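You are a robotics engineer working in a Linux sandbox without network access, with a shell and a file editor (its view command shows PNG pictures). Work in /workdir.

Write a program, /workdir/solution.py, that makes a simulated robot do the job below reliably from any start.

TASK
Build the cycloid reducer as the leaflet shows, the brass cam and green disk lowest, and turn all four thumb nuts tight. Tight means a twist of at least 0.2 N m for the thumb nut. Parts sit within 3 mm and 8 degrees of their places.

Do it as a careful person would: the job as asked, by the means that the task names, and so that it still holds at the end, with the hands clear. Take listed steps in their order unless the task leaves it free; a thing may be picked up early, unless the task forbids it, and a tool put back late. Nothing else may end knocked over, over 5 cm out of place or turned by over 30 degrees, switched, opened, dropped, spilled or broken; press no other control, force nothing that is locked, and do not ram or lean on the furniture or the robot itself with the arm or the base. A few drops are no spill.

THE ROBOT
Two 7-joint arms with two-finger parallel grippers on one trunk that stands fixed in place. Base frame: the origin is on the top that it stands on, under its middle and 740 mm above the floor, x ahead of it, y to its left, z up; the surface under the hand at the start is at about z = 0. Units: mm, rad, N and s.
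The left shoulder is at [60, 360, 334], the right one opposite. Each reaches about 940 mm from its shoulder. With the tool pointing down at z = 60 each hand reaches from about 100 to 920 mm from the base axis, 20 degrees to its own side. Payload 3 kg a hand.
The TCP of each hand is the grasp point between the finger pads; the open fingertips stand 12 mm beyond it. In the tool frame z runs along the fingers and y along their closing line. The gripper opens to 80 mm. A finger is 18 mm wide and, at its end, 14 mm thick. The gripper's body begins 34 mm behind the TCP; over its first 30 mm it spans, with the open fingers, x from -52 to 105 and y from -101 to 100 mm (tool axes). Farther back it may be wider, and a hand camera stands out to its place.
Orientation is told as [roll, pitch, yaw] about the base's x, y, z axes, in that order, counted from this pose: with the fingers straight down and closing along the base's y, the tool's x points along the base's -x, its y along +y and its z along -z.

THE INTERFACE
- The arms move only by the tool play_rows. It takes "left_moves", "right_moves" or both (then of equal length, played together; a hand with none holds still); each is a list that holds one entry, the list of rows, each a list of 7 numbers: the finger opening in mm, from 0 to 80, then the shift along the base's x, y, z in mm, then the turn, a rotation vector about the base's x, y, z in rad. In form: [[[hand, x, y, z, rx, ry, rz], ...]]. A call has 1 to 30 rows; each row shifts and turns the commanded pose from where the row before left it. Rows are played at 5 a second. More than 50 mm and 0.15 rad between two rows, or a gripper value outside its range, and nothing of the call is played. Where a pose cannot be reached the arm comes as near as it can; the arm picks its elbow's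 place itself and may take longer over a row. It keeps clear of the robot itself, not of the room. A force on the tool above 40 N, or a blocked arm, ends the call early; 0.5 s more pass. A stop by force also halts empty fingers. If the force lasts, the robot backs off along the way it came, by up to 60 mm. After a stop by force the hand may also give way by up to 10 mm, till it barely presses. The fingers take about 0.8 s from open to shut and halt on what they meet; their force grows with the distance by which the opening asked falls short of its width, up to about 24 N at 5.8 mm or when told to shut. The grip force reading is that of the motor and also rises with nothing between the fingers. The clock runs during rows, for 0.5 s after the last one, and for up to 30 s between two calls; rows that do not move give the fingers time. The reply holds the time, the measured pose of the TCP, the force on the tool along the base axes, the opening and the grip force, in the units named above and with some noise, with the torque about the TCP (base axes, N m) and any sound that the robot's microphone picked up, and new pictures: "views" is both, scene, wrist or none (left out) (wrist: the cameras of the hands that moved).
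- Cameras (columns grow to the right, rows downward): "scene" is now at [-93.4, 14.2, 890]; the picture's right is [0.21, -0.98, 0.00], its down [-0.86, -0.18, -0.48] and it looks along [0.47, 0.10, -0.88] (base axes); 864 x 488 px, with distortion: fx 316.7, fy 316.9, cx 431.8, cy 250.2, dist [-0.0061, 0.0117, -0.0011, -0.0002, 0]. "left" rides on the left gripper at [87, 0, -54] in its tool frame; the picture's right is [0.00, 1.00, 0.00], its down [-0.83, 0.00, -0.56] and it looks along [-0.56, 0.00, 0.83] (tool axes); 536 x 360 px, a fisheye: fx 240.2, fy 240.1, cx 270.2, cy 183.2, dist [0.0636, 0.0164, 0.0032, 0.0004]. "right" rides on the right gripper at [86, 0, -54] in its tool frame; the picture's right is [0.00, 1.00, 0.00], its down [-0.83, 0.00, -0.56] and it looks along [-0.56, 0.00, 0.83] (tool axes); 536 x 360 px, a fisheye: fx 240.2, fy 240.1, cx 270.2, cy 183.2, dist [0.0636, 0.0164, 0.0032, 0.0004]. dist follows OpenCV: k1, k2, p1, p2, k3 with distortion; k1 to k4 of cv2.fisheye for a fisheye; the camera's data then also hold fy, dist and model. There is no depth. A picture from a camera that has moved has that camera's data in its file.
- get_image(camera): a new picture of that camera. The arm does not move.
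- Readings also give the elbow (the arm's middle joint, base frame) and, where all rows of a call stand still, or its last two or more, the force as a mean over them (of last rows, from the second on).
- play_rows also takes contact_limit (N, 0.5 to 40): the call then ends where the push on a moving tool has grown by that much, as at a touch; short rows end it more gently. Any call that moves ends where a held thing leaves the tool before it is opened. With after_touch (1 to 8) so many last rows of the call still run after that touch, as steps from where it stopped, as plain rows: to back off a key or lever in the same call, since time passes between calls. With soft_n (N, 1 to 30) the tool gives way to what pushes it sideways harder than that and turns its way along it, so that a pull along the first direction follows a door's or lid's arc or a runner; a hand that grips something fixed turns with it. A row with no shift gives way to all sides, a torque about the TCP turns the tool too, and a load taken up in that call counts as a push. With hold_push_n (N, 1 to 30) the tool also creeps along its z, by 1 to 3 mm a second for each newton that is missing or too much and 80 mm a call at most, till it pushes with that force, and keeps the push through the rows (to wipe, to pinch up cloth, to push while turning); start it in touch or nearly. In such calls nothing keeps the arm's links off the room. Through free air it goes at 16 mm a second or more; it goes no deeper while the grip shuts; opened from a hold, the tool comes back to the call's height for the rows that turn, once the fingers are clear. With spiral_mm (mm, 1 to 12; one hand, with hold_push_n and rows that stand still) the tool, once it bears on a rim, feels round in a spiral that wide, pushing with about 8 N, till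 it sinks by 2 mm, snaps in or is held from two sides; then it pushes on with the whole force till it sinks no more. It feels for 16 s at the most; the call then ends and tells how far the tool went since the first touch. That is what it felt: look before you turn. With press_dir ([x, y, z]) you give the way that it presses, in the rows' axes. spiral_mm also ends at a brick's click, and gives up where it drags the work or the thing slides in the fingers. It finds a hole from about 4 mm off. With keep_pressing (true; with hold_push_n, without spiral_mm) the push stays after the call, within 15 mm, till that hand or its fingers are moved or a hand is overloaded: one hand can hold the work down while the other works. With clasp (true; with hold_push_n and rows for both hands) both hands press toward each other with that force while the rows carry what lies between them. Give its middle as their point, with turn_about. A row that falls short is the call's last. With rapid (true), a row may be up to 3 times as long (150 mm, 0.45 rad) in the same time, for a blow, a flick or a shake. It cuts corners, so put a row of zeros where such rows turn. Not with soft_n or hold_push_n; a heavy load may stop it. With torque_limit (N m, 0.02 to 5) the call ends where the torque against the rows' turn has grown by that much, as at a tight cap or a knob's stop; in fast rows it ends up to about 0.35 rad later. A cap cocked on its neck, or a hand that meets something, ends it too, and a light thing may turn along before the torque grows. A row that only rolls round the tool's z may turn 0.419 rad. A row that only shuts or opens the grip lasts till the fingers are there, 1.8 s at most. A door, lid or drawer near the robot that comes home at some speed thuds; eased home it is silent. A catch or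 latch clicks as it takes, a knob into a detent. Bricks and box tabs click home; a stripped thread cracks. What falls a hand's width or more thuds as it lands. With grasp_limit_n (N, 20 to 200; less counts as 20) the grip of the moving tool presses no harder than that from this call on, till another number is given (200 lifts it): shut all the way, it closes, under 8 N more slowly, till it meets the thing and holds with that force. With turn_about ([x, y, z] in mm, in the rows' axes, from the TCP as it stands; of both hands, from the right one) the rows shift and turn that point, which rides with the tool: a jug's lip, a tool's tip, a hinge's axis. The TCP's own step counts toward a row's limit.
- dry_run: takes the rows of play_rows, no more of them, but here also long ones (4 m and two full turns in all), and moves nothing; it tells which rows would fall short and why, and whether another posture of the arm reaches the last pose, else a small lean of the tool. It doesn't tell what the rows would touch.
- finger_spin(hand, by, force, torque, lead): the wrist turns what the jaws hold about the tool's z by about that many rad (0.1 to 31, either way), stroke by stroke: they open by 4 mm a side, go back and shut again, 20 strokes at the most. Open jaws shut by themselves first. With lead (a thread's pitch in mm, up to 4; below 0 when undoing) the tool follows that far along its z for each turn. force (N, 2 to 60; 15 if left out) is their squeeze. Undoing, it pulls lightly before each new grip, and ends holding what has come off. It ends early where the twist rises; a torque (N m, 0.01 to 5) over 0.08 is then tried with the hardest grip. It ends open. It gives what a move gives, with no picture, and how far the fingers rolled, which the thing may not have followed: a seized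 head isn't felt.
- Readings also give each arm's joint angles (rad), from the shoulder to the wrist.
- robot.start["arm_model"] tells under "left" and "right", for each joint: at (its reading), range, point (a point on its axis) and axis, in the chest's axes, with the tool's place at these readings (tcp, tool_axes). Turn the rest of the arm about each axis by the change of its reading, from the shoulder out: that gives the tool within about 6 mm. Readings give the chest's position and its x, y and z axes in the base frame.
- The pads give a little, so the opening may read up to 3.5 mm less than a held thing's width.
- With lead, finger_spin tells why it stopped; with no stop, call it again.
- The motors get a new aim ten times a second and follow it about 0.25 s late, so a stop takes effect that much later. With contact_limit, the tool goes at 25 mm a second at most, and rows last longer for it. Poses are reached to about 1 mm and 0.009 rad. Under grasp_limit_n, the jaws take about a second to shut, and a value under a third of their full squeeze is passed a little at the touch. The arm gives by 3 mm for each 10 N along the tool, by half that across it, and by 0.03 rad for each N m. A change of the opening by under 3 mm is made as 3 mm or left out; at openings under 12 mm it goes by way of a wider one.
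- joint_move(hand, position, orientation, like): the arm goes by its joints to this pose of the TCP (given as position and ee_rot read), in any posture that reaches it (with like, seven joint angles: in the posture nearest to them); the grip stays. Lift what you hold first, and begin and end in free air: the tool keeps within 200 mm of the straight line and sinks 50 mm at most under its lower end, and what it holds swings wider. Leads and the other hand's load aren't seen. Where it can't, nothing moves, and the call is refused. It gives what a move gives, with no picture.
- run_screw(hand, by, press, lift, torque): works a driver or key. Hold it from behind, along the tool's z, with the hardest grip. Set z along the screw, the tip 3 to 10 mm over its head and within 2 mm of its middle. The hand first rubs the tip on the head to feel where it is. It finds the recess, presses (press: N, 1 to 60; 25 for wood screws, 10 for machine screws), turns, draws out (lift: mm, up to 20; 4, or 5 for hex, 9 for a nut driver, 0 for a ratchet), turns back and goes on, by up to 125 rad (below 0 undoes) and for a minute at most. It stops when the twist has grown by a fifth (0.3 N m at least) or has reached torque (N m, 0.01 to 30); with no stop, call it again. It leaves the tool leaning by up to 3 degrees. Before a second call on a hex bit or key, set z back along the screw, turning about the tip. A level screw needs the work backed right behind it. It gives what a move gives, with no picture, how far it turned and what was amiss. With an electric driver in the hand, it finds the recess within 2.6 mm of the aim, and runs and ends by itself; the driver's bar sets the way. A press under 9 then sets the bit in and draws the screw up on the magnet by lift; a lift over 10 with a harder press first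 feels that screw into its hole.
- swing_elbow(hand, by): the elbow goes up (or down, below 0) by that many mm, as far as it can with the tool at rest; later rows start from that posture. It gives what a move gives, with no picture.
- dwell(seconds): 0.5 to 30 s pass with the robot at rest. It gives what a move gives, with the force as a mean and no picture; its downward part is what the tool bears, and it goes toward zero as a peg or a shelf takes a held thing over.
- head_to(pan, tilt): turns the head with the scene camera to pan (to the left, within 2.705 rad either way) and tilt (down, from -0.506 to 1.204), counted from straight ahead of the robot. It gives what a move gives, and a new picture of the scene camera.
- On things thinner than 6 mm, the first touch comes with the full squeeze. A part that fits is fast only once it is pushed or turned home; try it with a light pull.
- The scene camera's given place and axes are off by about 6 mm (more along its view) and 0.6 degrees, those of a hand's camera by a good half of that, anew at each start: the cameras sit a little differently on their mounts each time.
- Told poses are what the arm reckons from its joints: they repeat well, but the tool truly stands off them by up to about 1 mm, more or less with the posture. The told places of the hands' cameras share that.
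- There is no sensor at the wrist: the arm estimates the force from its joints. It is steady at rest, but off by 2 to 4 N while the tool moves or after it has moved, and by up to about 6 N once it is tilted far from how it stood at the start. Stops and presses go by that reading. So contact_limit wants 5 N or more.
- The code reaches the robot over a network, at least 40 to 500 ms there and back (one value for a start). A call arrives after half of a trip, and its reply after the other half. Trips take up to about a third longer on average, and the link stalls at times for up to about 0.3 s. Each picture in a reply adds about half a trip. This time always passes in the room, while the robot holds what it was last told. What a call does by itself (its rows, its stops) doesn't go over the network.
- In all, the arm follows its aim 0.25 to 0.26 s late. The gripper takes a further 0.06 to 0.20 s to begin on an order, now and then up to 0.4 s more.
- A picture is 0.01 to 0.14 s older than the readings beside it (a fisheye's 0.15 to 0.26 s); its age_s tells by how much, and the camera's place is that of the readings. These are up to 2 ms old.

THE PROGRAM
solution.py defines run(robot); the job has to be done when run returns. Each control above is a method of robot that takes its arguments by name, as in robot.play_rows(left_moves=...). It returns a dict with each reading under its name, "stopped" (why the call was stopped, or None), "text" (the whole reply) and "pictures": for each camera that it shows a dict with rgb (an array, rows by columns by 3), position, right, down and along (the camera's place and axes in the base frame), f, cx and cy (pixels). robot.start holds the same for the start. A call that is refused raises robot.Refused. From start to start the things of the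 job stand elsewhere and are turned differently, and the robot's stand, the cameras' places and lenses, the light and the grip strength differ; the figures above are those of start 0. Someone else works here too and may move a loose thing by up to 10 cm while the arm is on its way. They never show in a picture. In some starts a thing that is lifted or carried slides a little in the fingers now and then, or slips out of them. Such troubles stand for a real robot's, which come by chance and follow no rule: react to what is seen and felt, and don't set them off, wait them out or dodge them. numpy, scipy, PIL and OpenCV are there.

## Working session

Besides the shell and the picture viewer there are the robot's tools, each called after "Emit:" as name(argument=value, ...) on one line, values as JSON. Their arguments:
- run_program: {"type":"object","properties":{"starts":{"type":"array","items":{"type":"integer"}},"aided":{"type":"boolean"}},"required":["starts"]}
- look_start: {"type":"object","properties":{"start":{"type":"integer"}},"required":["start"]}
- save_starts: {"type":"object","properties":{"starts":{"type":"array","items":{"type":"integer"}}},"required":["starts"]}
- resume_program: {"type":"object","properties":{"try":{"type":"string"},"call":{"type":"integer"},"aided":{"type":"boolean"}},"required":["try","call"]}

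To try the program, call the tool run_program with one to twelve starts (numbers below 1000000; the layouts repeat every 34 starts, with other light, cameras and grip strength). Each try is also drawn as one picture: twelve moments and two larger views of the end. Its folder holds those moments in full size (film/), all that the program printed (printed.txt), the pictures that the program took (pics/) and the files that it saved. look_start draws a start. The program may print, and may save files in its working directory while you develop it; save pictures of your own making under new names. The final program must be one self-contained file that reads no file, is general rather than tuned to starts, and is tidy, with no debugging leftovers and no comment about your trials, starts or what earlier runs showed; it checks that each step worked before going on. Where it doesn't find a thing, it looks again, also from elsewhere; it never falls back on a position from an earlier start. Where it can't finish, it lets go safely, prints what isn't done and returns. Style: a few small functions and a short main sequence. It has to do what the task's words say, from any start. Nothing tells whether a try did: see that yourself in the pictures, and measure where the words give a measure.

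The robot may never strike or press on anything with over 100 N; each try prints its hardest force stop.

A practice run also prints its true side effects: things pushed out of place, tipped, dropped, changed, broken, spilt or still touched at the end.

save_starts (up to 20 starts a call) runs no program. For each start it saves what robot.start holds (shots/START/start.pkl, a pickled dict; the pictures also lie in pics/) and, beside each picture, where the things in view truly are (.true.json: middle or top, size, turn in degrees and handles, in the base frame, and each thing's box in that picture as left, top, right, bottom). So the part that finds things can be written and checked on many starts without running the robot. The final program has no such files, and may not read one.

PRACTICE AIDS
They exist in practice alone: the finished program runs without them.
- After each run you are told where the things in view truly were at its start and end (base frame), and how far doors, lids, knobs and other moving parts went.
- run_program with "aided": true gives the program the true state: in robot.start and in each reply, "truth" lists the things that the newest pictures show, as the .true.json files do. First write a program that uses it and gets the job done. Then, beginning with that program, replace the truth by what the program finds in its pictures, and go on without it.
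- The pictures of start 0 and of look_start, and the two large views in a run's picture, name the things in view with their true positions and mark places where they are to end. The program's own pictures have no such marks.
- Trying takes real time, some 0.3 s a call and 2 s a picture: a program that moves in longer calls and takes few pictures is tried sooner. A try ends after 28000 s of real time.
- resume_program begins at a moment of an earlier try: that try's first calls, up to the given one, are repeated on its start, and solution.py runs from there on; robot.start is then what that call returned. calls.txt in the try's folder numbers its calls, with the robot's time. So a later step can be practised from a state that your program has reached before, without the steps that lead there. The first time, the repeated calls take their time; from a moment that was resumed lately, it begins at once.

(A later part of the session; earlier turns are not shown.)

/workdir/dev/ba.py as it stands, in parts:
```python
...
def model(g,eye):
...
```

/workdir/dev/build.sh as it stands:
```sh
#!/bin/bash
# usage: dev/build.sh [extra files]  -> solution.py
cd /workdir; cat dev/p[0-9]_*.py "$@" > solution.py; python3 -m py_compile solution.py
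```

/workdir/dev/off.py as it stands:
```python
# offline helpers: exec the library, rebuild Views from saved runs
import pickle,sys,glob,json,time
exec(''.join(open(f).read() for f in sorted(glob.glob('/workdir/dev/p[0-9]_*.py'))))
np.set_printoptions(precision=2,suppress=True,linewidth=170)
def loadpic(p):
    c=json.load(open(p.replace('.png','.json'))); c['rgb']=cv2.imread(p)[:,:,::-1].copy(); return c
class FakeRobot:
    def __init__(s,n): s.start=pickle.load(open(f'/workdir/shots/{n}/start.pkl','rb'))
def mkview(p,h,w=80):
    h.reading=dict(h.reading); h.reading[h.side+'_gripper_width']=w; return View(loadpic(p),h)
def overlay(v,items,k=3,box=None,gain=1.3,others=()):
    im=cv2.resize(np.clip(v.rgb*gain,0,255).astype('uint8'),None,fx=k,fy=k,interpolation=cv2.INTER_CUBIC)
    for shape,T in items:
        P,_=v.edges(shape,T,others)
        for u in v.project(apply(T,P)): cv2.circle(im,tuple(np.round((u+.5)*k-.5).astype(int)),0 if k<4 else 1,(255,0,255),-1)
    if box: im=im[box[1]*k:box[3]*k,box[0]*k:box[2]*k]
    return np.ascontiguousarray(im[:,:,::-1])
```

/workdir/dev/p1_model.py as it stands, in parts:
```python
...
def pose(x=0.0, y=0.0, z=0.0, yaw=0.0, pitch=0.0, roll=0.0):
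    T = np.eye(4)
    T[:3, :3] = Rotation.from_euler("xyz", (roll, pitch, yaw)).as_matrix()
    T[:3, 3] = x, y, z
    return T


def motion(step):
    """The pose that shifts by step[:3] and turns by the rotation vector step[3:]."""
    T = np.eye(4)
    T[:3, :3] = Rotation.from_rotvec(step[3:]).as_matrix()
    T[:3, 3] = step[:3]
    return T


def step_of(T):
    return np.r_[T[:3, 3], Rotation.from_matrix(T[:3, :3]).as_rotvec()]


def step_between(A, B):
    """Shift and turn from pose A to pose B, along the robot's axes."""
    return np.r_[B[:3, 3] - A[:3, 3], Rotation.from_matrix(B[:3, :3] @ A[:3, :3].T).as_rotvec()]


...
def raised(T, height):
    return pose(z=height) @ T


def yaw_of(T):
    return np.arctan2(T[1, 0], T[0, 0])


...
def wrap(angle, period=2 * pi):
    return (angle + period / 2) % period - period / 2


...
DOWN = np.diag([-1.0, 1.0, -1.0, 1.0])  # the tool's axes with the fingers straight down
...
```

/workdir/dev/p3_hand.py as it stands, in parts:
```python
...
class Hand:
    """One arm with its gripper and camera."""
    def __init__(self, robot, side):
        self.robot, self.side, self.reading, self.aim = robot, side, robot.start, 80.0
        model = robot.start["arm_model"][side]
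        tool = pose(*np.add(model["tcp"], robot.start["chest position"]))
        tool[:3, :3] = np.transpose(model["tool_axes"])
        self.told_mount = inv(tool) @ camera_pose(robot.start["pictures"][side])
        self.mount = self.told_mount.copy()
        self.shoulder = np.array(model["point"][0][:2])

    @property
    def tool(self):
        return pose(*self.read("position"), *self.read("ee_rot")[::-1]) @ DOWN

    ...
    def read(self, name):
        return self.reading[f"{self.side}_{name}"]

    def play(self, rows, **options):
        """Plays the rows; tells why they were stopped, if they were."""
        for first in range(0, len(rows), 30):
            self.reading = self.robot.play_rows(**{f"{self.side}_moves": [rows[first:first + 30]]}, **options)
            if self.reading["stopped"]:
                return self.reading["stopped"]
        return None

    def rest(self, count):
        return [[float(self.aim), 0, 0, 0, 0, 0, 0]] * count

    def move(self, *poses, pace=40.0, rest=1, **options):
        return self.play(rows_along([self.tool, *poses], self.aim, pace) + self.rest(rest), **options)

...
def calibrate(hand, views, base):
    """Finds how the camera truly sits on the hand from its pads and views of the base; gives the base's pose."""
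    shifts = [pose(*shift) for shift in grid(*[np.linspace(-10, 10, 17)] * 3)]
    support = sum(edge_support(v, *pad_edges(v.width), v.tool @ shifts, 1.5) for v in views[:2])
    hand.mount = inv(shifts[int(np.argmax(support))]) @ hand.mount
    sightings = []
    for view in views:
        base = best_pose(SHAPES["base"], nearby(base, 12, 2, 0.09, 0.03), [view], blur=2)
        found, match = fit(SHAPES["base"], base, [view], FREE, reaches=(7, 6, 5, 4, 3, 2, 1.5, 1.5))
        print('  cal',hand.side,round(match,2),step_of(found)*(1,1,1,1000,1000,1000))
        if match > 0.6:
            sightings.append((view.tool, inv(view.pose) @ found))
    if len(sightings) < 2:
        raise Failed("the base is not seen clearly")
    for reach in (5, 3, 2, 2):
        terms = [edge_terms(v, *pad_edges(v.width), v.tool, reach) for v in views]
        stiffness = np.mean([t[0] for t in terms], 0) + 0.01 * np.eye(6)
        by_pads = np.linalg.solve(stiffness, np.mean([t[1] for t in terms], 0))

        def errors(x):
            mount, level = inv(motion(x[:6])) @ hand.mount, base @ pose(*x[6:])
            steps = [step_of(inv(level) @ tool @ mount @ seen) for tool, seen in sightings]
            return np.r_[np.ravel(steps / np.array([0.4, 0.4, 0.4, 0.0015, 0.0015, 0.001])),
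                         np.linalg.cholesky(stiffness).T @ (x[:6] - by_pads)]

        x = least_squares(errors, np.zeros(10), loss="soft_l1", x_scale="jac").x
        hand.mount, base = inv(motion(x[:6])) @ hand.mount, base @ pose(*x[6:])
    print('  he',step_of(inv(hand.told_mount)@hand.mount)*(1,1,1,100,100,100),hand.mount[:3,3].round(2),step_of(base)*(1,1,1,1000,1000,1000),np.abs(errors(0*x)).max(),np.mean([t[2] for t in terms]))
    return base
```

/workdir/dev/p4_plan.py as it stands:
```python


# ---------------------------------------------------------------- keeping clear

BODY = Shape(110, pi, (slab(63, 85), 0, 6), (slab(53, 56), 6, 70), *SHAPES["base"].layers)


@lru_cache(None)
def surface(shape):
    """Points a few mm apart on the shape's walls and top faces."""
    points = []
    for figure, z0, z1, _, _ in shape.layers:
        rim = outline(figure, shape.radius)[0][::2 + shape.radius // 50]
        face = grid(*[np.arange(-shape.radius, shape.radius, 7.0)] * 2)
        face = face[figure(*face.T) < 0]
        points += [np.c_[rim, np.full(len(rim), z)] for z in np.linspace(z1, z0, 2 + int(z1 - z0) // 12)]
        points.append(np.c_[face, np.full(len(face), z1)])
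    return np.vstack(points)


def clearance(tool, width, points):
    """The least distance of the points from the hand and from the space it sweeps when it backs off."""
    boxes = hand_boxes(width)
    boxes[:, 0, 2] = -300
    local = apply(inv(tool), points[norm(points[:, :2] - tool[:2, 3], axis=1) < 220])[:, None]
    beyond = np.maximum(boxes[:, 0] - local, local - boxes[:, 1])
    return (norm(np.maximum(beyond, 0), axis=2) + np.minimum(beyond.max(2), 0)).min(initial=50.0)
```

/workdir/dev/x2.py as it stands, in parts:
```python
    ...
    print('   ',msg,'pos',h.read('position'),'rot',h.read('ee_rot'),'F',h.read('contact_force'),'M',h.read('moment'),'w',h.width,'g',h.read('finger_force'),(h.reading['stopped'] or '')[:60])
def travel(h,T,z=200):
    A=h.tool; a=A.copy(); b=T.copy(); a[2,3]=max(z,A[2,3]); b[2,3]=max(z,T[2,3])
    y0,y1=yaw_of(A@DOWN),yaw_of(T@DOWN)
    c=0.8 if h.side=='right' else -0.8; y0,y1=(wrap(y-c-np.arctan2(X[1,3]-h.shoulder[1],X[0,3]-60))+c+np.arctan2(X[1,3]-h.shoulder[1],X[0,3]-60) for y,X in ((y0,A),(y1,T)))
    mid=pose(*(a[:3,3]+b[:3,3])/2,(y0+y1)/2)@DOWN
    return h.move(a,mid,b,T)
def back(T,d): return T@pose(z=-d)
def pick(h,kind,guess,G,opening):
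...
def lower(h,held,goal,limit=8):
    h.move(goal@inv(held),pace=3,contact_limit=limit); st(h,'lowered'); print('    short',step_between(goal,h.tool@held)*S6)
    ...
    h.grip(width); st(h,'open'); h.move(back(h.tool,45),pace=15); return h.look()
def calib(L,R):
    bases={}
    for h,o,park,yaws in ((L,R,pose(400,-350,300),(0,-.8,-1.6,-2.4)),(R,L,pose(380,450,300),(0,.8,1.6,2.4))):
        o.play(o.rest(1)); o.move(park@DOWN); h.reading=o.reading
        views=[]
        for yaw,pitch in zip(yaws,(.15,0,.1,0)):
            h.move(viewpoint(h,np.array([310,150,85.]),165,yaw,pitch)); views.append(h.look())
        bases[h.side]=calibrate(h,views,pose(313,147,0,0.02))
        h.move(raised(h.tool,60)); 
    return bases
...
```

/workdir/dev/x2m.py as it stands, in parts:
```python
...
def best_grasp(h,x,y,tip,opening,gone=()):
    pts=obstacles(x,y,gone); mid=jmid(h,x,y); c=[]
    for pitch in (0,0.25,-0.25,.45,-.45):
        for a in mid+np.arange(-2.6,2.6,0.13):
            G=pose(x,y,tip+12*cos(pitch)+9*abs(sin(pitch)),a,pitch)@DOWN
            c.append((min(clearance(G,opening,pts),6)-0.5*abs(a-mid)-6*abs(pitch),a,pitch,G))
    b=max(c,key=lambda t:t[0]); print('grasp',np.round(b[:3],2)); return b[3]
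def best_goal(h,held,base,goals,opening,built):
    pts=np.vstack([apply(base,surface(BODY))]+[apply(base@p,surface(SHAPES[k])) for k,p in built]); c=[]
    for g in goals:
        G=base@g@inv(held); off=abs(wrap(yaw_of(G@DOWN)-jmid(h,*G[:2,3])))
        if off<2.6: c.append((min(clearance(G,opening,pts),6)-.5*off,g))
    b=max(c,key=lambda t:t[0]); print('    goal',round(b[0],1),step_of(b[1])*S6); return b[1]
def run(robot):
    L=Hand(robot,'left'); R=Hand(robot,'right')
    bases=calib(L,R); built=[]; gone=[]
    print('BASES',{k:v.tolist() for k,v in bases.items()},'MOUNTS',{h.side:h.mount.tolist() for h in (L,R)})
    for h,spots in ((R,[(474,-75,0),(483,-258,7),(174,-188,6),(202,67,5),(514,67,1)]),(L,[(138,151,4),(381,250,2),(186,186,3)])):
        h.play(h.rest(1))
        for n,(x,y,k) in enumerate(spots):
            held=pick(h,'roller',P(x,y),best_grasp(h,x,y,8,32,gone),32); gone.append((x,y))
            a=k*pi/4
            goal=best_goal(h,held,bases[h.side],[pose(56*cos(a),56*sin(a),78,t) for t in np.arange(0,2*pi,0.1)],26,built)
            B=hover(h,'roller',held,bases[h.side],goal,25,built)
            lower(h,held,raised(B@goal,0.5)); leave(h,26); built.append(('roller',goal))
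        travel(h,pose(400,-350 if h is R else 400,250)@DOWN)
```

View /workdir/pics/a.png

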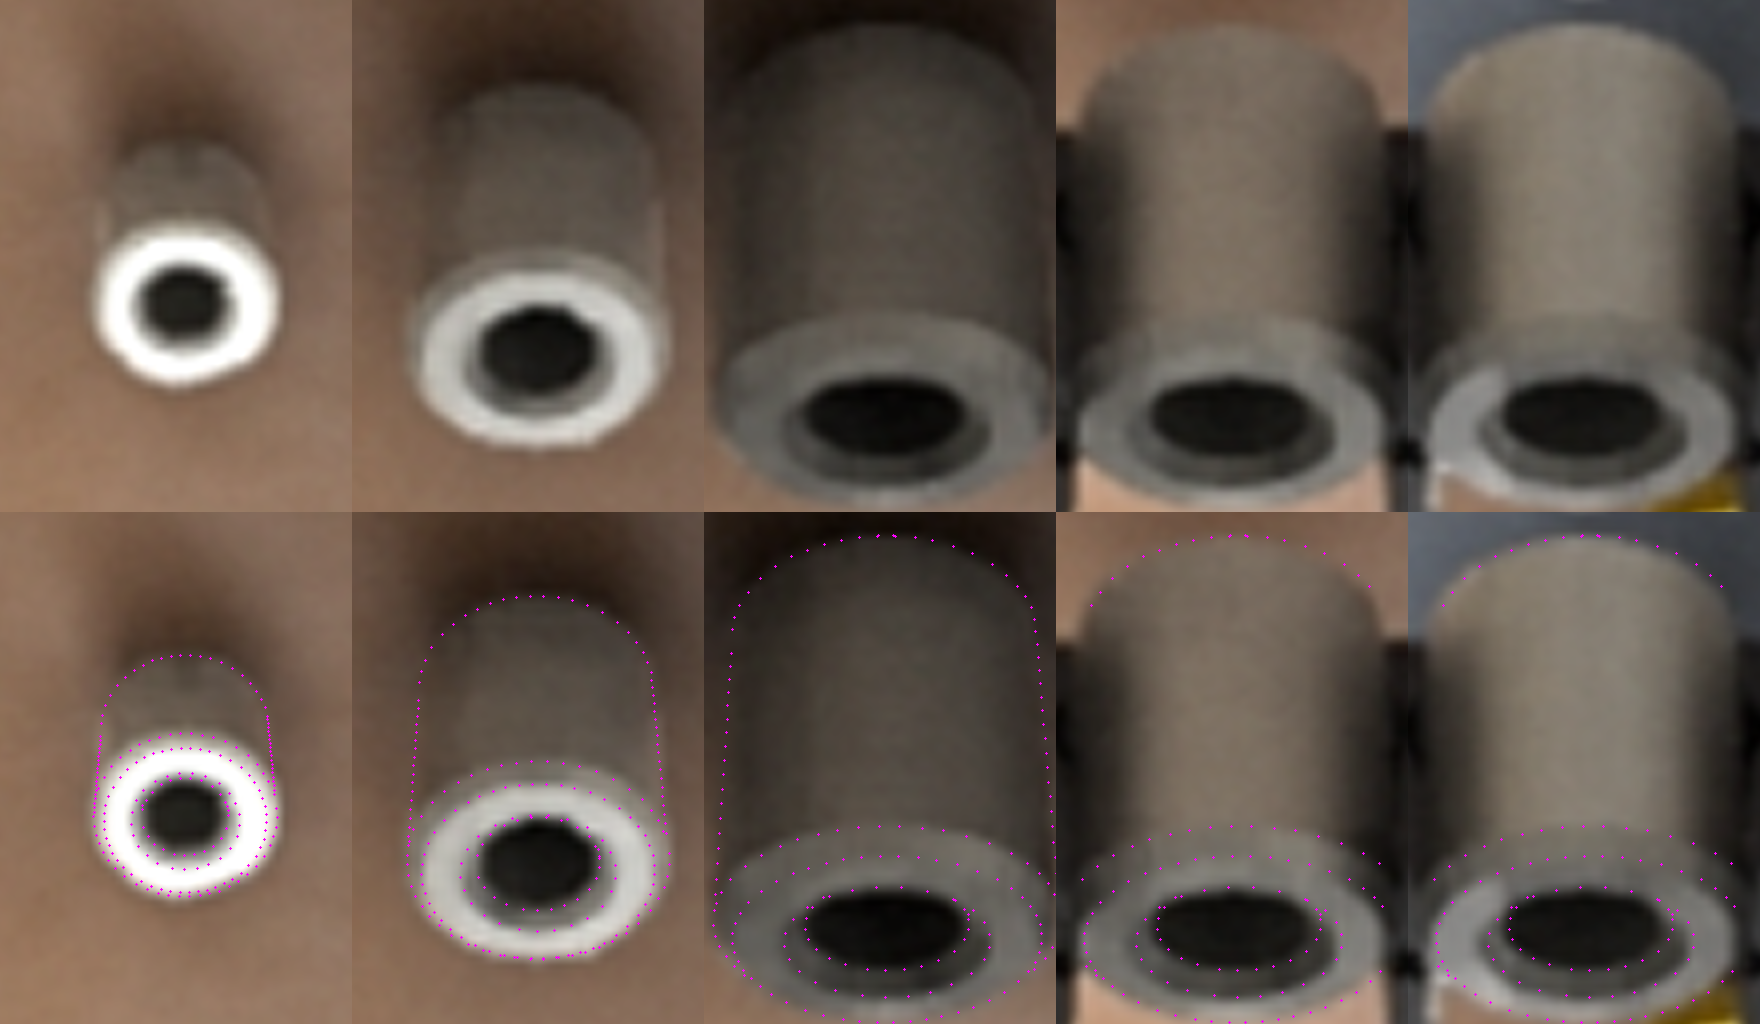

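```bash
cd /workdir; cat >> dev/p4_plan.py <<'EOF'


def polar(hand, tool):
    """A tool pose as radius, bearing and height about the arm's foot, the wrist's twist and the lean."""
    x, y = tool[:2, 3] - hand.shoulder
    facing = pose(yaw=-np.arctan2(y, x)) @ tool @ DOWN
    axis = np.cross((0, 0, 1), facing[:3, 2])
    lean = axis / np.sinc(np.arccos(min(facing[2, 2], 1)) / pi)
    twist = wrap(yaw_of(inv(motion(np.r_[0, 0, 0, lean])) @ facing) - hand.easy_twist)
    return np.r_[np.hypot(x, y), np.arctan2(y, x), tool[2, 3], twist, lean[:2]]


def from_polar(hand, radius, bearing, z, twist, lean_x=0.0, lean_y=0.0):
    return (pose(*hand.shoulder, yaw=bearing) @ motion(np.array([radius, 0, z, lean_x, lean_y, 0]))
            @ pose(yaw=twist + hand.easy_twist) @ DOWN)


def stretch(hand, tool):
    """How far the wrist is from the shoulder."""
    radius, _, z, _, lean_x, lean_y = polar(hand, tool)
    return norm((radius + 207 * sin(lean_y) - 88 * cos(lean_y), 207 * sin(lean_x),
                 z + 207 * cos(lean_x) * cos(lean_y) + 88 * sin(lean_y) - 334))


def route(hand, goal, height):
    """Poses up to the height, round the arm's foot and down to the goal."""
    start, end = polar(hand, hand.tool), polar(hand, goal)
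    tops = [np.r_[max(p[0], 345 - 207 * sin(max(p[5], 0))), p[1], max(p[2], height), p[3:]] for p in (start, end)]
    count = int(np.max(abs(tops[1] - tops[0]) / (45, 45 / max(start[0], end[0]), 45, 0.13, 0.13, 0.13))) + 2
    return [from_polar(hand, *p) for p in np.linspace(*tops, count)] + [goal]
EOF
python3 - <<'EOF'
s=open('dev/p3_hand.py').read()
s=s.replace('''        self.shoulder = np.array(model["point"][0][:2])
''','''        self.shoulder, self.easy_twist = np.array(model["point"][0][:2]), np.mean(model["range"][6])
''')
s=s.replace('''        print('  cal',hand.side,round(match,2),step_of(found)*(1,1,1,1000,1000,1000))
''','')
open('dev/p3_hand.py','w').write(s)
s=open('dev/x2.py').read()
a=s.index('def travel'); b=s.index('def back')
s=s[:a]+'''def travel(h,T,z=190):
    r=h.move(*route(h,T,z),pace=49); e=step_between(T,h.tool)
    if r or norm(e[:3])>3: print('TRAVEL',e,h.reading['text'][:600])
'''+s[b:]
s=s.replace("h.move(raised(h.tool,60)); ","h.move(raised(h.tool,60)); travel(h,PARK[h.side])")
s=s.replace("def calib(","PARK={'left':pose(380,450,300)@DOWN,'right':pose(400,-350,300)@DOWN}\ndef calib(")
open('dev/x2.py','w').write(s)
s=open('dev/x2m.py').read()
s=s.replace("for h,spots in ((R,[(474,-75,0),(483,-258,7),(174,-188,6),(202,67,5),(514,67,1)]),(L,[(138,151,4),(381,250,2),(186,186,3)])):","for h,spots in ((R,[(138,151,4),(186,186,3),(474,-75,0),(483,-258,7),(202,67,5),(514,67,1)]),(L,[(174,-188,6),(381,250,2)])):")
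s=s.replace("c.append((min(clearance(G,opening,pts),6)-0.5*abs(a-mid)-6*abs(pitch),a,pitch,G))","c.append((min(clearance(G,opening,pts),6)-0.5*abs(a-mid)-6*abs(pitch)-100*(min(stretch(h,G),stretch(h,back(G,110)))<245),a,pitch,G))")
s=s.replace("c.append((min(clearance(G,opening,pts),6)-.5*off,g))","c.append((min(clearance(G,opening,pts),6)-.5*off-max(0,250-stretch(h,G))*.2,g))")
s=s.replace("        travel(h,pose(400,-350 if h is R else 400,250)@DOWN)","        travel(h,PARK[h.side])")
s=s.replace("lower(h,held,raised(B@goal,0.5))","lower(h,held,raised(B@goal,0.5),12)")
open('dev/x2m.py','w').write(s)
EOF
dev/build.sh dev/x2.py dev/x2m.py; python3 - <<'EOF'
exec(open('/workdir/dev/off.py').read())
h=Hand(FakeRobot(0),'left'); print(h.easy_twist, polar(h,h.tool), stretch(h,h.tool))
T=pose(200,100,50,0.3,0.4,0.2)@DOWN; print(polar(h,T), from_polar(h,*polar(h,T))-T)
print(from_polar(h,300,0,20,0.785,0,0.5))
EOF
```

```text
-0.7854000000000001 [431.34   0.03 351.4    0.76  -0.    -0.  ] 409.723257892479
[295.3   -1.08  50.     2.12  -0.35   0.28] [[ 0.  0.  0. -0.]
 [ 0.  0.  0. -0.]
 [ 0. -0.  0.  0.]
 [ 0.  0.  0.  0.]]
[[ -0.88   0.    -0.48 360.  ]
 [  0.     1.     0.   360.  ]
 [  0.48  -0.    -0.88  20.  ]
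 [  0.     0.     0.     1.  ]]
```

Emit:
run_program(starts=[0], aided=true)

```text
start 0: the program ran to its end; ended at 287 s after 166 calls; force stops 0; side effects: none; picture: runs/010_start0/film.png
truly, at the start (base frame, mm): ring roller middle [474.0, -75.0, 11.0], turned -143.0 degrees; ring roller middle [381.0, 250.0, 11.0], turned 65.0 degrees; ring roller middle [483.0, -258.0, 11.0], turned 158.0 degrees; ring roller middle [174.0, -188.0, 11.0], turned 86.0 degrees; ring roller middle [186.0, 186.0, 11.0], turned -83.0 degrees; ring roller middle [138.0, 151.0, 11.0], turned 52.0 degrees; ring roller middle [202.0, 67.0, 11.0], turned -37.0 degrees; ring roller middle [514.0, 67.0, 11.0], turned 7.0 degrees; brass cam middle [202.0, 590.0, 5.0], turned 43.0 degrees; lobed disk middle [354.0, 548.0, 4.0], turned -170.0 degrees; steel cam middle [478.0, 193.0, 5.0], turned 58.0 degrees; lobed disk middle [247.0, 388.0, 4.0], turned -9.0 degrees; output flange middle [418.0, 49.0, 25.0], turned 168.0 degrees; ball bearing middle [91.0, -165.0, 6.0], turned -36.0 degrees; spider cover middle [419.0, 356.0, 4.0], turned -168.0 degrees; thumb nut middle [262.0, -329.0, 6.0], turned -37.0 degrees
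truly, at the end (base frame, mm): ring roller middle [366.0, 150.0, 89.0], turned -120.0 degrees; ring roller middle [310.0, 206.0, 89.0], turned -3.0 degrees; ring roller middle [350.0, 111.0, 89.0], turned -120.0 degrees; ring roller middle [310.0, 94.0, 89.0], turned 60.0 degrees; ring roller middle [186.0, 186.0, 11.0], turned -83.0 degrees; ring roller middle [254.0, 150.0, 89.0], turned 41.0 degrees; ring roller middle [270.0, 110.0, 89.0], turned -54.0 degrees; ring roller middle [349.0, 190.0, 89.0], turned 65.0 degrees; lobed disk middle [354.0, 548.0, 4.0], turned -170.0 degrees; steel cam middle [478.0, 193.0, 5.0], turned 58.0 degrees; lobed disk middle [247.0, 388.0, 4.0], turned -9.0 degrees; output flange middle [418.0, 49.0, 25.0], turned 168.0 degrees; ball bearing middle [91.0, -165.0, 6.0], turned -36.0 degrees; spider cover middle [419.0, 356.0, 4.0], turned -168.0 degrees; thumb nut middle [262.0, -329.0, 6.0], turned -37.0 degrees; thumb nut middle [190.0, -259.0, 6.0], turned -10.0 degrees
en pos [349.3, 189.7, 98.1] rot [-0.007, 0.002, 1.393] F [0.1, 0.8, 1.6] M [-0.09, 0.11, 0.03] w 26.2 g 0.1 
grasp [ 6.   -2.17  0.  ]
roller left [ 174. -188.    0.    0.    0.    0.]
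    found 0.82 [-0.25 -1.84 -0.69 -0.    0.01 -0.  ]
    down pos [173.8, -190.1, 19.2] rot [-0.002, 0.004, -2.164] F [-0.4, -0.2, 0.3] M [0.07, -0.28, -0.08] w 31.6 g 0.2 
    3 views 0.86 [ 0.25  0.24  0.5  -0.02  0.01 -0.  ]
    shut pos [173.8, -190.0, 19.1] rot [0.005, -0.002, -2.164] F [-0.6, -0.1, 0.5] M [-0.01, -0.25, -0.08] w 17.3 g 24.1 
    lifted pos [173.7, -189.5, 47.6] rot [0.005, -0.002, -2.164] F [-0.2, -0.9, -1.1] M [0.02, -0.16, 0.02] w 17.3 g 23.9 
    in hand 0.95 [ 0.44 -0.08 19.19] [ 1.36 -0.12 19.61] [ 0.48  0.79 -0.42  0.58 -0.31 -0.02]
    goal 5.5 [ -0.   -56.    78.     0.     0.   -27.69]
    in hand 0.93 [-0.04  0.03 -0.13  0.34  0.08 -0.02]
    base 0.72 [ 0.01 -0.85  0.16 -0.16 -0.16  0.06]
    err [ 0.1   0.17  0.34  0.16 -0.16 -0.11]
    lowered pos [309.4, 92.2, 117.9] rot [0.002, -0.007, -2.644] F [-0.9, -0.4, -0.2] M [-0.03, -0.13, 0.11] w 17.3 g 24.1 stopped in row 4 (left hand): the force on the tool changed 
    short [ 0.11  0.72 19.63  0.03  0.09  0.  ]
    open pos [309.5, 90.9, 118.2] rot [0.002, -0.005, -2.644] F [-0.4, -0.2, -0.1] M [-0.09, -0.14, 0.16] w 26.5 g 0.0 
grasp [ 3.04 -1.65 -0.45]
roller left [381. 250.   0.   0.   0.   0.]
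    found 0.85 [-0.06 -1.65 -0.29 -0.05 -0.    0.  ]
    down pos [380.7, 248.1, 22.2] rot [0.0, -0.448, -1.65] F [-0.2, -0.4, -0.3] M [0.12, -0.02, 0.09] w 32.6 g 0.1 
    3 views 0.84 [ 0.1  -0.04 -0.02 -0.03  0.01 -0.  ]
    shut pos [380.7, 248.2, 22.3] rot [0.0, -0.448, -1.65] F [-0.1, -0.4, -0.3] M [0.13, -0.01, 0.09] w 17.0 g 23.7 
    lifted pos [381.8, 259.3, 48.5] rot [0.0, -0.448, -1.65] F [-0.3, -0.9, -0.7] M [0.11, -0.18, 0.22] w 17.0 g 23.4 
    in hand 0.89 [ 9.92  0.33 20.32] [10.31 -0.18 20.3 ] [-0.48  0.4  -0.15  0.16 -0.   -0.07]
    goal 5.3 [  0.    56.    78.     0.     0.   -62.07]
    in hand 0.79 [ 0.2   0.35  0.07 -0.67 -0.19  0.02]
    base 0.75 [-0.34  0.36  0.    0.09  0.01 -0.01]
    err [ 0.69 -0.97 -0.09 -0.37  0.03  0.15]
    lowered pos [309.6, 204.2, 121.3] rot [-0.005, -0.45, -2.724] F [0.7, -1.5, -0.4] M [0.22, -0.03, 0.06] w 17.0 g 23.2 stopped in row 4 (left hand): the force on the tool changed 
    short [-0.05 -0.36 20.11  0.14  0.13  0.24]
    open pos [309.6, 204.1, 121.3] rot [-0.005, -0.45, -2.724] F [0.8, -1.9, -0.6] M [0.22, -0.04, 0.07] w 26.2 g 0.0
```

```bash
cd /workdir; grep -v BASES runs/010_start0/printed.txt | cut -c1-700 | head -75
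```

```text
  he [-2.97 -0.29 -0.24  0.09  0.38 -0.32] [ 87.41  -3.55 -53.84] [310.37 148.77  -0.16   0.     0.     1.79] 1.9802181026752086 0.9869791666666666
  he [-1.17  2.2  -4.13 -1.18  0.72 -0.11] [ 86.9   -0.89 -58.44] [310.05 150.14  -0.3    0.     0.     2.31] 0.9907839656921043 0.984375
grasp [6.   2.22 0.  ]
roller right [138. 151.   0.   0.   0.   0.]
    found 0.82 [ 0.14  0.43 -1.53  0.01  0.01 -0.  ]
    down pos [137.6, 151.0, 18.4] rot [0.0, 0.002, 2.215] F [0.1, 0.4, 1.0] M [-0.11, 0.06, -0.14] w 31.6 g 0.2 
    3 views 0.81 [ 0.23 -0.17  0.39 -0.    0.01 -0.  ]
    shut pos [137.6, 151.0, 18.5] rot [0.0, 0.002, 2.221] F [0.6, 0.1, 1.3] M [-0.02, 0.1, -0.05] w 17.0 g 23.6 
    lifted pos [138.2, 151.2, 47.5] rot [0.0, 0.002, 2.221] F [0.4, 1.1, 0.0] M [-0.22, 0.04, -0.1] w 17.0 g 23.8 
    in hand 0.9 [ 0.16 -0.7  19.64] [ 0.18 -0.11 19.57] [-0.45 -0.37  0.07 -0.04 -0.18 -0.02]
    goal 6.0 [-56.    0.   78.    0.    0.  -10.5]
    in hand 0.89 [ 0.09 -0.05 -0.03 -0.22 -0.32 -0.02]
    base 0.81 [-0.14  0.27 -0.44 -0.06  0.23 -0.03]
    err [-0.09  0.47  0.54  0.02 -0.18 -0.06]
    lowered pos [253.8, 150.0, 97.0] rot [0.003, 0.0, 2.033] F [-0.7, 0.9, -0.7] M [-0.21, -0.05, -0.05] w 17.0 g 23.8 
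    short [-0.29 -0.53 -0.56  0.02 -0.18 -0.06]
    open pos [253.8, 150.0, 96.9] rot [0.003, 0.0, 2.033] F [-0.7, 0.4, -0.5] M [-0.21, -0.04, -0.06] w 26.2 g 0.1 
grasp [3.77 2.27 0.25]
roller right [186. 186.   0.   0.   0.   0.]
TRAVEL [ 20.1  -11.96  61.27   0.05   0.03  -0.05] t: 81.2
left_position: [379.3, 450.2, 300.4]
left_ee_rot: [0.0, 0.0, 0.002]
left_contact_force: [1.3, -1.3, -0.3]
left_moment: [-0.06, -0.02, -0.09]
left_gripper_width: 79.9
left_finger_force: 0.1
left_joint angles: [-0.197, -0.66, -0.079, 2.77, -0.056, 1.03, -0.227]
left_elbow: [-67.1, 341.1, 634.0]
right_position: [188.5, 194.8, 189.7]
right_ee_rot: [-0.007, 0.197, 2.224]
right_contact_force: [0.9, -0.7, -0.1]
right_moment: [-0.11, 0.1, 0.05]
right_gripper_width: 32.0
right_finger_force: 0.1
right_joint angles: [0.682, 0.41, 0.747, 2.007, -0.499, 1.025, -0.513]
right_elbow: [165.1, -201.8, 6
    found 0.69 [-0.29  0.3  -0.6   0.01  0.01 -0.  ]
    down pos [188.8, 194.6, 189.8] rot [-0.007, 0.195, 2.224] F [0.7, -0.7, -0.2] M [-0.1, 0.07, 0.06] w 32.0 g 0.1 
    3 views 0.7 [-0.07  0.1  -0.47  0.01  0.   -0.  ]
    shut pos [188.9, 194.6, 189.8] rot [-0.007, 0.195, 2.224] F [1.0, -0.5, 0.1] M [-0.12, 0.1, 0.05] w 0.0 g 18.7 
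    lifted pos [185.6, 198.6, 218.3] rot [-0.007, 0.195, 2.224] F [1.2, -0.3, -1.3] M [-0.09, 0.16, -0.08] w 0.0 g 18.5 
    in hand 0.15 [-32.48   8.81 188.08] [-32.37   8.62 188.12] [ 0.22  0.03 -0.01 -0.04 -0.05  0.  ]
    goal 6.0 [-39.6  39.6  78.    0.    0.  -10.5]
    in hand 0.15 [ 0.34 -0.13 -0.03  0.07  0.17 -0.  ]
    base 0.83 [-0.92  0.35 -0.8  -0.    0.4   0.03]
    err [-1.53 -0.35  0.12 -0.04  0.25 -0.21]
    lowered pos [276.2, 197.4, 268.6] rot [-0.002, 0.194, 2.046] F [-0.7, 0.0, -0.2] M [-0.18, -0.11, 0.02] w 0.0 g 18.8 
    short [ 0.96 -0.35  0.08 -0.09 -0.16  0.08]
    open pos [276.2, 197.4, 268.6] rot [-0.002, 0.192, 2.046] F [-0.6, 0.2, -0.3] M [-0.2, -0.12, 0.01] w 25.8 g 0.0 
grasp [6.  1.4 0. ]
roller right [474. -75.   0.   0.   0.   0.]
    found 0.79 [ 0.16  0.47 -1.02  0.02  0.04 -0.  ]
    down pos [474.2, -74.5, 18.9] rot [0.0, 0.0, 1.41] F [0.6, 0.7, 0.2] M [-0.18, 0.03, 0.08] w 32.0 g 0.0 
    3 views 0.81 [ 0.03  0.39 -0.64 -0.01  0.05 -0.  ]
    shut pos [474.3, -74.8, 18.9] rot [-0.002, 0.005, 1.411] F [0.4, 0.9, 1.1] M [-0.11, -0.1, 0.09] w 17.0 g 24.2 
    lifted pos [474.1, -74.5, 47.6] rot [-0.002, 0.005, 1.409] F [0.7, 0.1, -0.7] M [-0.05, 0.09, -0.01] w 17.0 g 24.2 
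    in hand 0.89 [-0.29  0.17 20.67] [-0.28  0.1  20.38] [ 0.07 -0.02  0.29  0.24  0.23 -0.01]
    goal 6.0 [56.    0.   78.    0.    0.   22.92]
    in hand 0.92 [ 0.04 -0.45  0.34 -0.16 -0.22 -0.01]
    base 0.8 [ 1.03 -0.37  0.77 -0.04 -0.31 -0.13]
    err [ 0.08  0.48 -0.25  0.17  0.12 -0.12]
    lowered pos [365.9, 150.4, 99.8] rot [-0.018, 0.005, 1.81] F [-2.0, 2.6, 1.0] M [-0.11, 0.24, 0.04] w 17.0 g 23.7 
    short [-0.54  0.82  0.15 -0.   -0.39 -0.01]
    open pos [367.2, 149.7, 99.8] rot [-0.018, 0.005, 1.81] F [0.4, 0.7, -0.3] M [-0.2, 0.13, 0.03] w 26.2 g 0.0 
grasp [6.   1.04 0.  ]
roller right [ 483. -258.    0.    0.    0.    0.]
    found 0.78 [-0.08  0.09 -1.07 -0.   -0.01 -0.  ]
    down pos [483.2, -258.3, 19.1] rot [-0.003, -0.003, 1.038] F [-0.6, 0.5, 1.3] M [-0.1, -0.03, -0.08] w 32.0 g 0.0 
    3 views 0.8 [-0.09 -0.09  0.22  0.01 -0.   -0.  ]
    shut pos [483.1, -258.4, 19.0] rot [-0.003, -0.003, 1.038] F [-0.4, 0.7, 1.1] M [-0.12, -0.01, -0.08] w 17.3 g 23.5 
    lifted pos [483.2, -258.8, 48.2] rot [-0.003, -0.004, 1.037] F [0.1, -2.4, 0.1] M [0.23, 0.08, -0.04] w 17.3 g 24.2 
    in hand 0.87 [-0.15  0.5  19.94] [-0.39  0.09 20.12] [ 0.47  0.   -0.17 -0.28  0.35 -0.02]
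    goal 4.0 [ 39.6  -39.6   78.     0.     0.    80.22]
    in hand 0.97 [-0.09 -0.32  0.27 -0.05 -0.1  -0.03]
    base 0.82 [ 0.55 -0.46  0.4  -0.15  0.05  0.12]
```

```bash
cd /workdir; sed -n 6,32p runs/008_start0/printed.txt | cut -c1-200; grep -v BASES runs/010_start0/printed.txt | grep -E "err|short|lowered|open|base" | cut -c1-160
```

```text
  he [-3.97  0.19 -0.2   0.    0.01 -0.01] [ 86.99  -4.55 -54.08] [310.1  149.18  -0.44   0.     0.     0.01]
(0, 0, 0) 0 [ 0.    0.3  -0.2   5.   -3.   -1.99]
(0, 0, 0) 1 [ 0.5  -0.5   0.9  -5.    3.    0.01]
(0, 0, 0) 2 [ 0.1   0.2  -0.4  -5.    3.   -1.99]
(0.5, 0, 0) 0 [-0.5   0.1  -0.4   5.   -4.    0.01]
(0.5, 0, 0) 1 [ 0.2  -0.8   0.4   5.   -4.   -1.99]
(0.5, 0, 0) 2 [ 0.1   0.5   0.6  -5.02  3.98  9.01]
(1, 0, 0) 0 [ 0.1   0.3  -0.6  -5.    3.   -1.99]
(1, 0, 0) 1 [ 0.1   0.2   0.3   5.   -4.    0.01]
(1, 0, 0) 2 [ 0.3  -0.8   0.    5.   -4.    0.01]
(0.5, 0, 0) 0 [-0.3   0.    0.4  -5.    3.    0.01]
(0.5, 0, 0) 1 [-0.4  -0.1  -0.8  -5.    3.    0.01]
(0.5, 0, 0) 2 [ 0.5   0.    0.2   5.   -4.   -1.99]
(0.5, 0.4, 0) 0 [-0.8   0.5  -0.1   3.    5.   -0.01]
(0.5, 0.4, 0) 1 [ 0.5  -0.1   0.   -3.   -5.   -2.01]
(0.5, 0.4, 0) 2 [ 0.5 -0.3 -0.1  2.   2.  -0. ]
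(0.5, 0, 0) 0 [-0.6  0.1  0.1  2.   2.  -0. ]
(0.5, 0, 0) 1 [ 0.5 -0.1 -0.2  2.   2.  -0. ]
(0.5, 0, 0) 2 [-0.5 -0.2 -0.2 -7.   0.   0. ]
(0, 0, -20) 0 [ 0.3  0.5  0.   0.  -3.   2. ]
(0, 0, -20) 1 [ 0.1  0.5  0.1  0.  -3.   2. ]
(0, 0, -20) 2 [-0.3 -0.7  0.2 -2.   3.   2. ]
(0, 0, -40) 0 [-0.6   0.1   0.    5.    1.99 -5.  ]
(0, 0, -40) 1 [ 1.  -0.1 -0.3 -4.   2.   2. ]
(0, 0, -40) 2 [ 0.2   0.1   0.   -1.99 -7.    1.99]
disk 0.6931521170935703 [353.15 547.21  -0.73   0.01  -0.    -2.96]
 pos [439.4, 548.0, 17.7] rot [0.007, -0.003, 0.005] F [-0.1, -0.4, 0.4] w 0.0 g 18.7 None
    base 0.81 [-0.14  0.27 -0.44 -0.06  0.23 -0.03]
    err [-0.09  0.47  0.54  0.02 -0.18 -0.06]
    lowered pos [253.8, 150.0, 97.0] rot [0.003, 0.0, 2.033] F [-0.7, 0.9, -0.7] M [-0.21, -0.05, -0.05] w 17.0 g 23.8 
    short [-0.29 -0.53 -0.56  0.02 -0.18 -0.06]
    open pos [253.8, 150.0, 96.9] rot [0.003, 0.0, 2.033] F [-0.7, 0.4, -0.5] M [-0.21, -0.04, -0.06] w 26.2 g 0.1 
    base 0.83 [-0.92  0.35 -0.8  -0.    0.4   0.03]
    err [-1.53 -0.35  0.12 -0.04  0.25 -0.21]
    lowered pos [276.2, 197.4, 268.6] rot [-0.002, 0.194, 2.046] F [-0.7, 0.0, -0.2] M [-0.18, -0.11, 0.02] w 0.0 g 18.8 
    short [ 0.96 -0.35  0.08 -0.09 -0.16  0.08]
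    open pos [276.2, 197.4, 268.6] rot [-0.002, 0.192, 2.046] F [-0.6, 0.2, -0.3] M [-0.2, -0.12, 0.01] w 25.8 g 0.0 
    base 0.8 [ 1.03 -0.37  0.77 -0.04 -0.31 -0.13]
    err [ 0.08  0.48 -0.25  0.17  0.12 -0.12]
    lowered pos [365.9, 150.4, 99.8] rot [-0.018, 0.005, 1.81] F [-2.0, 2.6, 1.0] M [-0.11, 0.24, 0.04] w 17.0 g 23.7 
    short [-0.54  0.82  0.15 -0.   -0.39 -0.01]
    open pos [367.2, 149.7, 99.8] rot [-0.018, 0.005, 1.81] F [0.4, 0.7, -0.3] M [-0.2, 0.13, 0.03] w 26.2 g 0.0 
    base 0.82 [ 0.55 -0.46  0.4  -0.15  0.05  0.12]
    err [-0.53  0.39  0.62 -0.3   0.11 -0.16]
    lowered pos [350.5, 110.3, 117.2] rot [0.004, -0.007, 2.44] F [0.1, 0.1, 0.9] M [-0.15, 0.02, 0.06] w 17.0 g 24.0 stopped in row 5 (right hand): the force o
    short [-0.46  0.06 18.42 -0.39  0.18 -0.16]
    open pos [350.6, 110.2, 117.2] rot [-0.004, -0.002, 2.44] F [0.5, 0.7, 0.1] M [-0.15, 0.07, -0.03] w 26.2 g 0.0 
    base 0.78 [-0.58 -0.35  0.06  0.11  0.2   0.06]
    err [-0.03  0.11 -0.12 -0.21 -0.3   0.23]
    lowered pos [270.4, 110.4, 101.0] rot [0.004, -0.244, 1.115] F [1.0, 1.2, 0.4] M [-0.28, 0.01, -0.09] w 17.3 g 24.3 
    short [-0.01  0.18  0.29 -0.3   0.17 -0.19]
    open pos [270.5, 110.3, 100.9] rot [0.011, -0.251, 1.113] F [0.4, -0.1, 0.5] M [-0.08, -0.01, -0.07] w 26.2 g 0.0 
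    base 0.85 [ 0.61 -0.24 -0.11 -0.1  -0.21 -0.01]
    err [ 0.01 -0.24 -0.02  0.24  0.3   0.16]
    lowered pos [349.3, 189.6, 98.2] rot [-0.004, -0.007, 1.393] F [1.7, 1.2, 0.4] M [-0.23, 0.19, -0.01] w 17.0 g 24.0 
    short [-0.34  0.1   0.28  0.05 -0.13  0.15]
    open pos [349.3, 189.7, 98.1] rot [-0.007, 0.002, 1.393] F [0.1, 0.8, 1.6] M [-0.09, 0.11, 0.03] w 26.2 g 0.1 
    base 0.72 [ 0.01 -0.85  0.16 -0.16 -0.16  0.06]
    err [ 0.1   0.17  0.34  0.16 -0.16 -0.11]
    lowered pos [309.4, 92.2, 117.9] rot [0.002, -0.007, -2.644] F [-0.9, -0.4, -0.2] M [-0.03, -0.13, 0.11] w 17.3 g 24.1 stopped in row 4 (left hand): the for
    short [ 0.11  0.72 19.63  0.03  0.09  0.  ]
    open pos [309.5, 90.9, 118.2] rot [0.002, -0.005, -2.644] F [-0.4, -0.2, -0.1] M [-0.09, -0.14, 0.16] w 26.5 g 0.0 
    base 0.75 [-0.34  0.36  0.    0.09  0.01 -0.01]
    err [ 0.69 -0.97 -0.09 -0.37  0.03  0.15]
    lowered pos [309.6, 204.2, 121.3] rot [-0.005, -0.45, -2.724] F [0.7, -1.5, -0.4] M [0.22, -0.03, 0.06] w 17.0 g 23.2 stopped in row 4 (left hand): the forc
    short [-0.05 -0.36 20.11  0.14  0.13  0.24]
    open pos [309.6, 204.1, 121.3] rot [-0.005, -0.45, -2.724] F [0.8, -1.9, -0.6] M [0.22, -0.04, 0.07] w 26.2 g 0.0 
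```

```bash
cd /workdir; cat > dev/x3m.py <<'EOF'
def run(robot):
    L=Hand(robot,'left'); R=Hand(robot,'right')
    R.move(PARK['right']); L.reading=R.reading
    C=pose(420,200,150,-0.4)@DOWN
    L.move(C)
    def go(*steps,rest=1):
        nonlocal C
        for s in steps:
            s=np.r_[s,np.zeros(6-len(s))]; M=motion(s); C=C.copy(); C[:3,:3]=M[:3,:3]@C[:3,:3]; C[:3,3]+=s[:3]
        L.play([[80,*np.r_[s,np.zeros(6-len(s))].tolist()] for s in steps]+L.rest(rest))
        print(steps,step_between(C,L.tool)*(1,1,1,1000,1000,1000))
    for ax in (0,1):
        for d in (3,.2,.2,-.1,-.1,-.2,-.2,-.4,-.4,-3,.1,.1,.2,.4,.8):
            go(tuple(np.eye(3)[ax]*d))
    for k in range(4): go((0,0,-10))
    go((0,0,0),rest=15)
    for d in ((.5,0),(0,.5),(-.7,0),(0,-.7),(.3,.3)):
        go((0,0,12),(*d,0),(0,0,-12)); go((0,0,-3),(0,0,-3),(0,0,-3)); go((0,0,9))
    for d in ((.5,0),(0,.5),(-.7,0),(0,-.7),(.3,.3)):
        go((4,4,12,.015,0,.02),(*d,0),(-4,-4,-6,-.015,0,-.02),(0,0,-6)); go((0,0,-3),(0,0,-3),(0,0,-3)); go((0,0,9))
EOF
dev/build.sh dev/x2.py dev/x3m.py
```

```text
(no output)
```

Emit:
run_program(starts=[0], aided=true)

```text
start 0: the program ran to its end; ended at 80 s after 67 calls; force stops 0; side effects: none; picture: runs/011_start0/film.png
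truly, at the start (base frame, mm): ring roller middle [474.0, -75.0, 11.0], turned -143.0 degrees; ring roller middle [381.0, 250.0, 11.0], turned 65.0 degrees; ring roller middle [483.0, -258.0, 11.0], turned 158.0 degrees; ring roller middle [174.0, -188.0, 11.0], turned 86.0 degrees; ring roller middle [186.0, 186.0, 11.0], turned -83.0 degrees; ring roller middle [138.0, 151.0, 11.0], turned 52.0 degrees; ring roller middle [202.0, 67.0, 11.0], turned -37.0 degrees; ring roller middle [514.0, 67.0, 11.0], turned 7.0 degrees; brass cam middle [202.0, 590.0, 5.0], turned 43.0 degrees; lobed disk middle [354.0, 548.0, 4.0], turned -170.0 degrees; steel cam middle [478.0, 193.0, 5.0], turned 58.0 degrees; lobed disk middle [247.0, 388.0, 4.0], turned -9.0 degrees; output flange middle [418.0, 49.0, 25.0], turned 168.0 degrees; ball bearing middle [91.0, -165.0, 6.0], turned -36.0 degrees; spider cover middle [419.0, 356.0, 4.0], turned -168.0 degrees; thumb nut middle [262.0, -329.0, 6.0], turned -37.0 degrees
truly, at the end (base frame, mm): ring roller middle [474.0, -75.0, 11.0], turned -143.0 degrees; ring roller middle [381.0, 250.0, 11.0], turned 65.0 degrees; ring roller middle [483.0, -258.0, 11.0], turned 158.0 degrees; ring roller middle [174.0, -188.0, 11.0], turned 86.0 degrees; ring roller middle [186.0, 186.0, 11.0], turned -83.0 degrees; ring roller middle [138.0, 151.0, 11.0], turned 52.0 degrees; ring roller middle [202.0, 67.0, 11.0], turned -37.0 degrees; ring roller middle [514.0, 67.0, 11.0], turned 7.0 degrees; brass cam middle [202.0, 590.0, 5.0], turned 43.0 degrees; lobed disk middle [354.0, 548.0, 4.0], turned -170.0 degrees; steel cam middle [478.0, 193.0, 5.0], turned 58.0 degrees; lobed disk middle [247.0, 388.0, 4.0], turned -9.0 degrees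; output flange middle [418.0, 49.0, 25.0], turned 168.0 degrees; ball bearing middle [91.0, -165.0, 6.0], turned -36.0 degrees; spider cover middle [419.0, 356.0, 4.0], turned -168.0 degrees; thumb nut middle [262.0, -329.0, 6.0], turned -37.0 degrees
0), np.float64(0.8), np.float64(0.0)),) [-0.7 -0.4 -0.5  0.   0.   0. ]
((0, 0, -10),) [-0.2  0.1  0.2  0.   0.   0. ]
((0, 0, -10),) [-0.2  0.  -0.1  0.   0.   0. ]
((0, 0, -10),) [-0.4  -0.3  -0.2   0.78  1.84 -0.  ]
((0, 0, -10),) [-0.8  0.1 -0.1  0.   0.   0. ]
((0, 0, 0),) [-0.8  0.   0.   0.   0.   0. ]
((0, 0, 12), (0.5, 0, 0), (0, 0, -12)) [-1.   -0.1  -0.1   0.78  1.84 -0.  ]
((0, 0, -3), (0, 0, -3), (0, 0, -3)) [ 0.3  0.  -0.1  0.   0.   0. ]
((0, 0, 9),) [-0.3 -0.1 -0.2  0.   0.   0. ]
((0, 0, 12), (0, 0.5, 0), (0, 0, -12)) [-0.4 -0.3 -0.2  0.   0.   0. ]
((0, 0, -3), (0, 0, -3), (0, 0, -3)) [-0.3  0.1 -0.1  0.   0.   0. ]
((0, 0, 9),) [-0.6  0.  -0.4  0.   0.   0. ]
((0, 0, 12), (-0.7, 0, 0), (0, 0, -12)) [-1.   -0.4  -0.1   0.78  1.84 -0.  ]
((0, 0, -3), (0, 0, -3), (0, 0, -3)) [-0.7  0.  -0.1  0.   0.   0. ]
((0, 0, 9),) [-1.  -0.1 -0.3  0.   0.   0. ]
((0, 0, 12), (0, -0.7, 0), (0, 0, -12)) [-0.6  0.2  0.   0.   0.   0. ]
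((0, 0, -3), (0, 0, -3), (0, 0, -3)) [-0.4 -0.1  0.   0.   0.   0. ]
((0, 0, 9),) [-0.5  0.1 -0.4  0.   0.   0. ]
((0, 0, 12), (0.3, 0.3, 0), (0, 0, -12)) [-0.7 -0.2  0.1  0.   0.   0. ]
((0, 0, -3), (0, 0, -3), (0, 0, -3)) [-0.4 -0.6  0.1  0.   0.   0. ]
((0, 0, 9),) [-0.5 -0.3 -0.2  0.   0.   0. ]
((4, 4, 12, 0.015, 0, 0.02), (0.5, 0, 0), (-4, -4, -6, -0.015, 0, -0.02), (0, 0, -6)) [-0.2  -0.    0.1   0.78  1.84 -0.  ]
((0, 0, -3), (0, 0, -3), (0, 0, -3)) [-0.1  -0.2  -0.2   0.78  1.84 -0.  ]
((0, 0, 9),) [-0.4   0.2  -0.7   0.78  1.84 -0.  ]
((4, 4, 12, 0.015, 0, 0.02), (0, 0.5, 0), (-4, -4, -6, -0.015, 0, -0.02), (0, 0, -6)) [-0.3   0.5   0.    1.84 -0.78  2.  ]
((0, 0, -3), (0, 0, -3), (0, 0, -3)) [-0.2   0.2  -0.5   1.84 -0.78  2.  ]
((0, 0, 9),) [-0.5   0.2  -0.7   1.84 -0.78  2.  ]
((4, 4, 12, 0.015, 0, 0.02), (-0.7, 0, 0), (-4, -4, -6, -0.015, 0, -0.02), (0, 0, -6)) [-0.2   0.5  -0.4   1.84 -0.78  4.  ]
((0, 0, -3), (0, 0, -3), (0, 0, -3)) [-0.2   0.2  -0.1   1.84 -0.78  4.  ]
((0, 0, 9),) [-0.1   0.2  -0.1   1.84 -0.78  4.  ]
((4, 4, 12, 0.015, 0, 0.02), (0, -0.7, 0), (-4, -4, -6, -0.015, 0, -0.02), (0, 0, -6)) [-0.6  -0.   -0.1   1.84 -0.78  4.  ]
((0, 0, -3), (0, 0, -3), (0, 0, -3)) [-0.2 -0.2  0.2  0.   0.   4. ]
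((0, 0, 9),) [-0.1  -0.2  -0.2   1.07 -2.62  4.  ]
((4, 4, 12, 0.015, 0, 0.02), (0.3, 0.3, 0), (-4, -4, -6, -0.015, 0, -0.02), (0, 0, -6)) [-0.3  -0.    0.    1.84 -0.78 -2.  ]
((0, 0, -3), (0, 0, -3), (0, 0, -3)) [-0.3  -0.   -0.1   1.84 -0.78 -2.  ]
((0, 0, 9),) [-0.5   0.2  -0.3   1.84 -0.78  0.  ]
```

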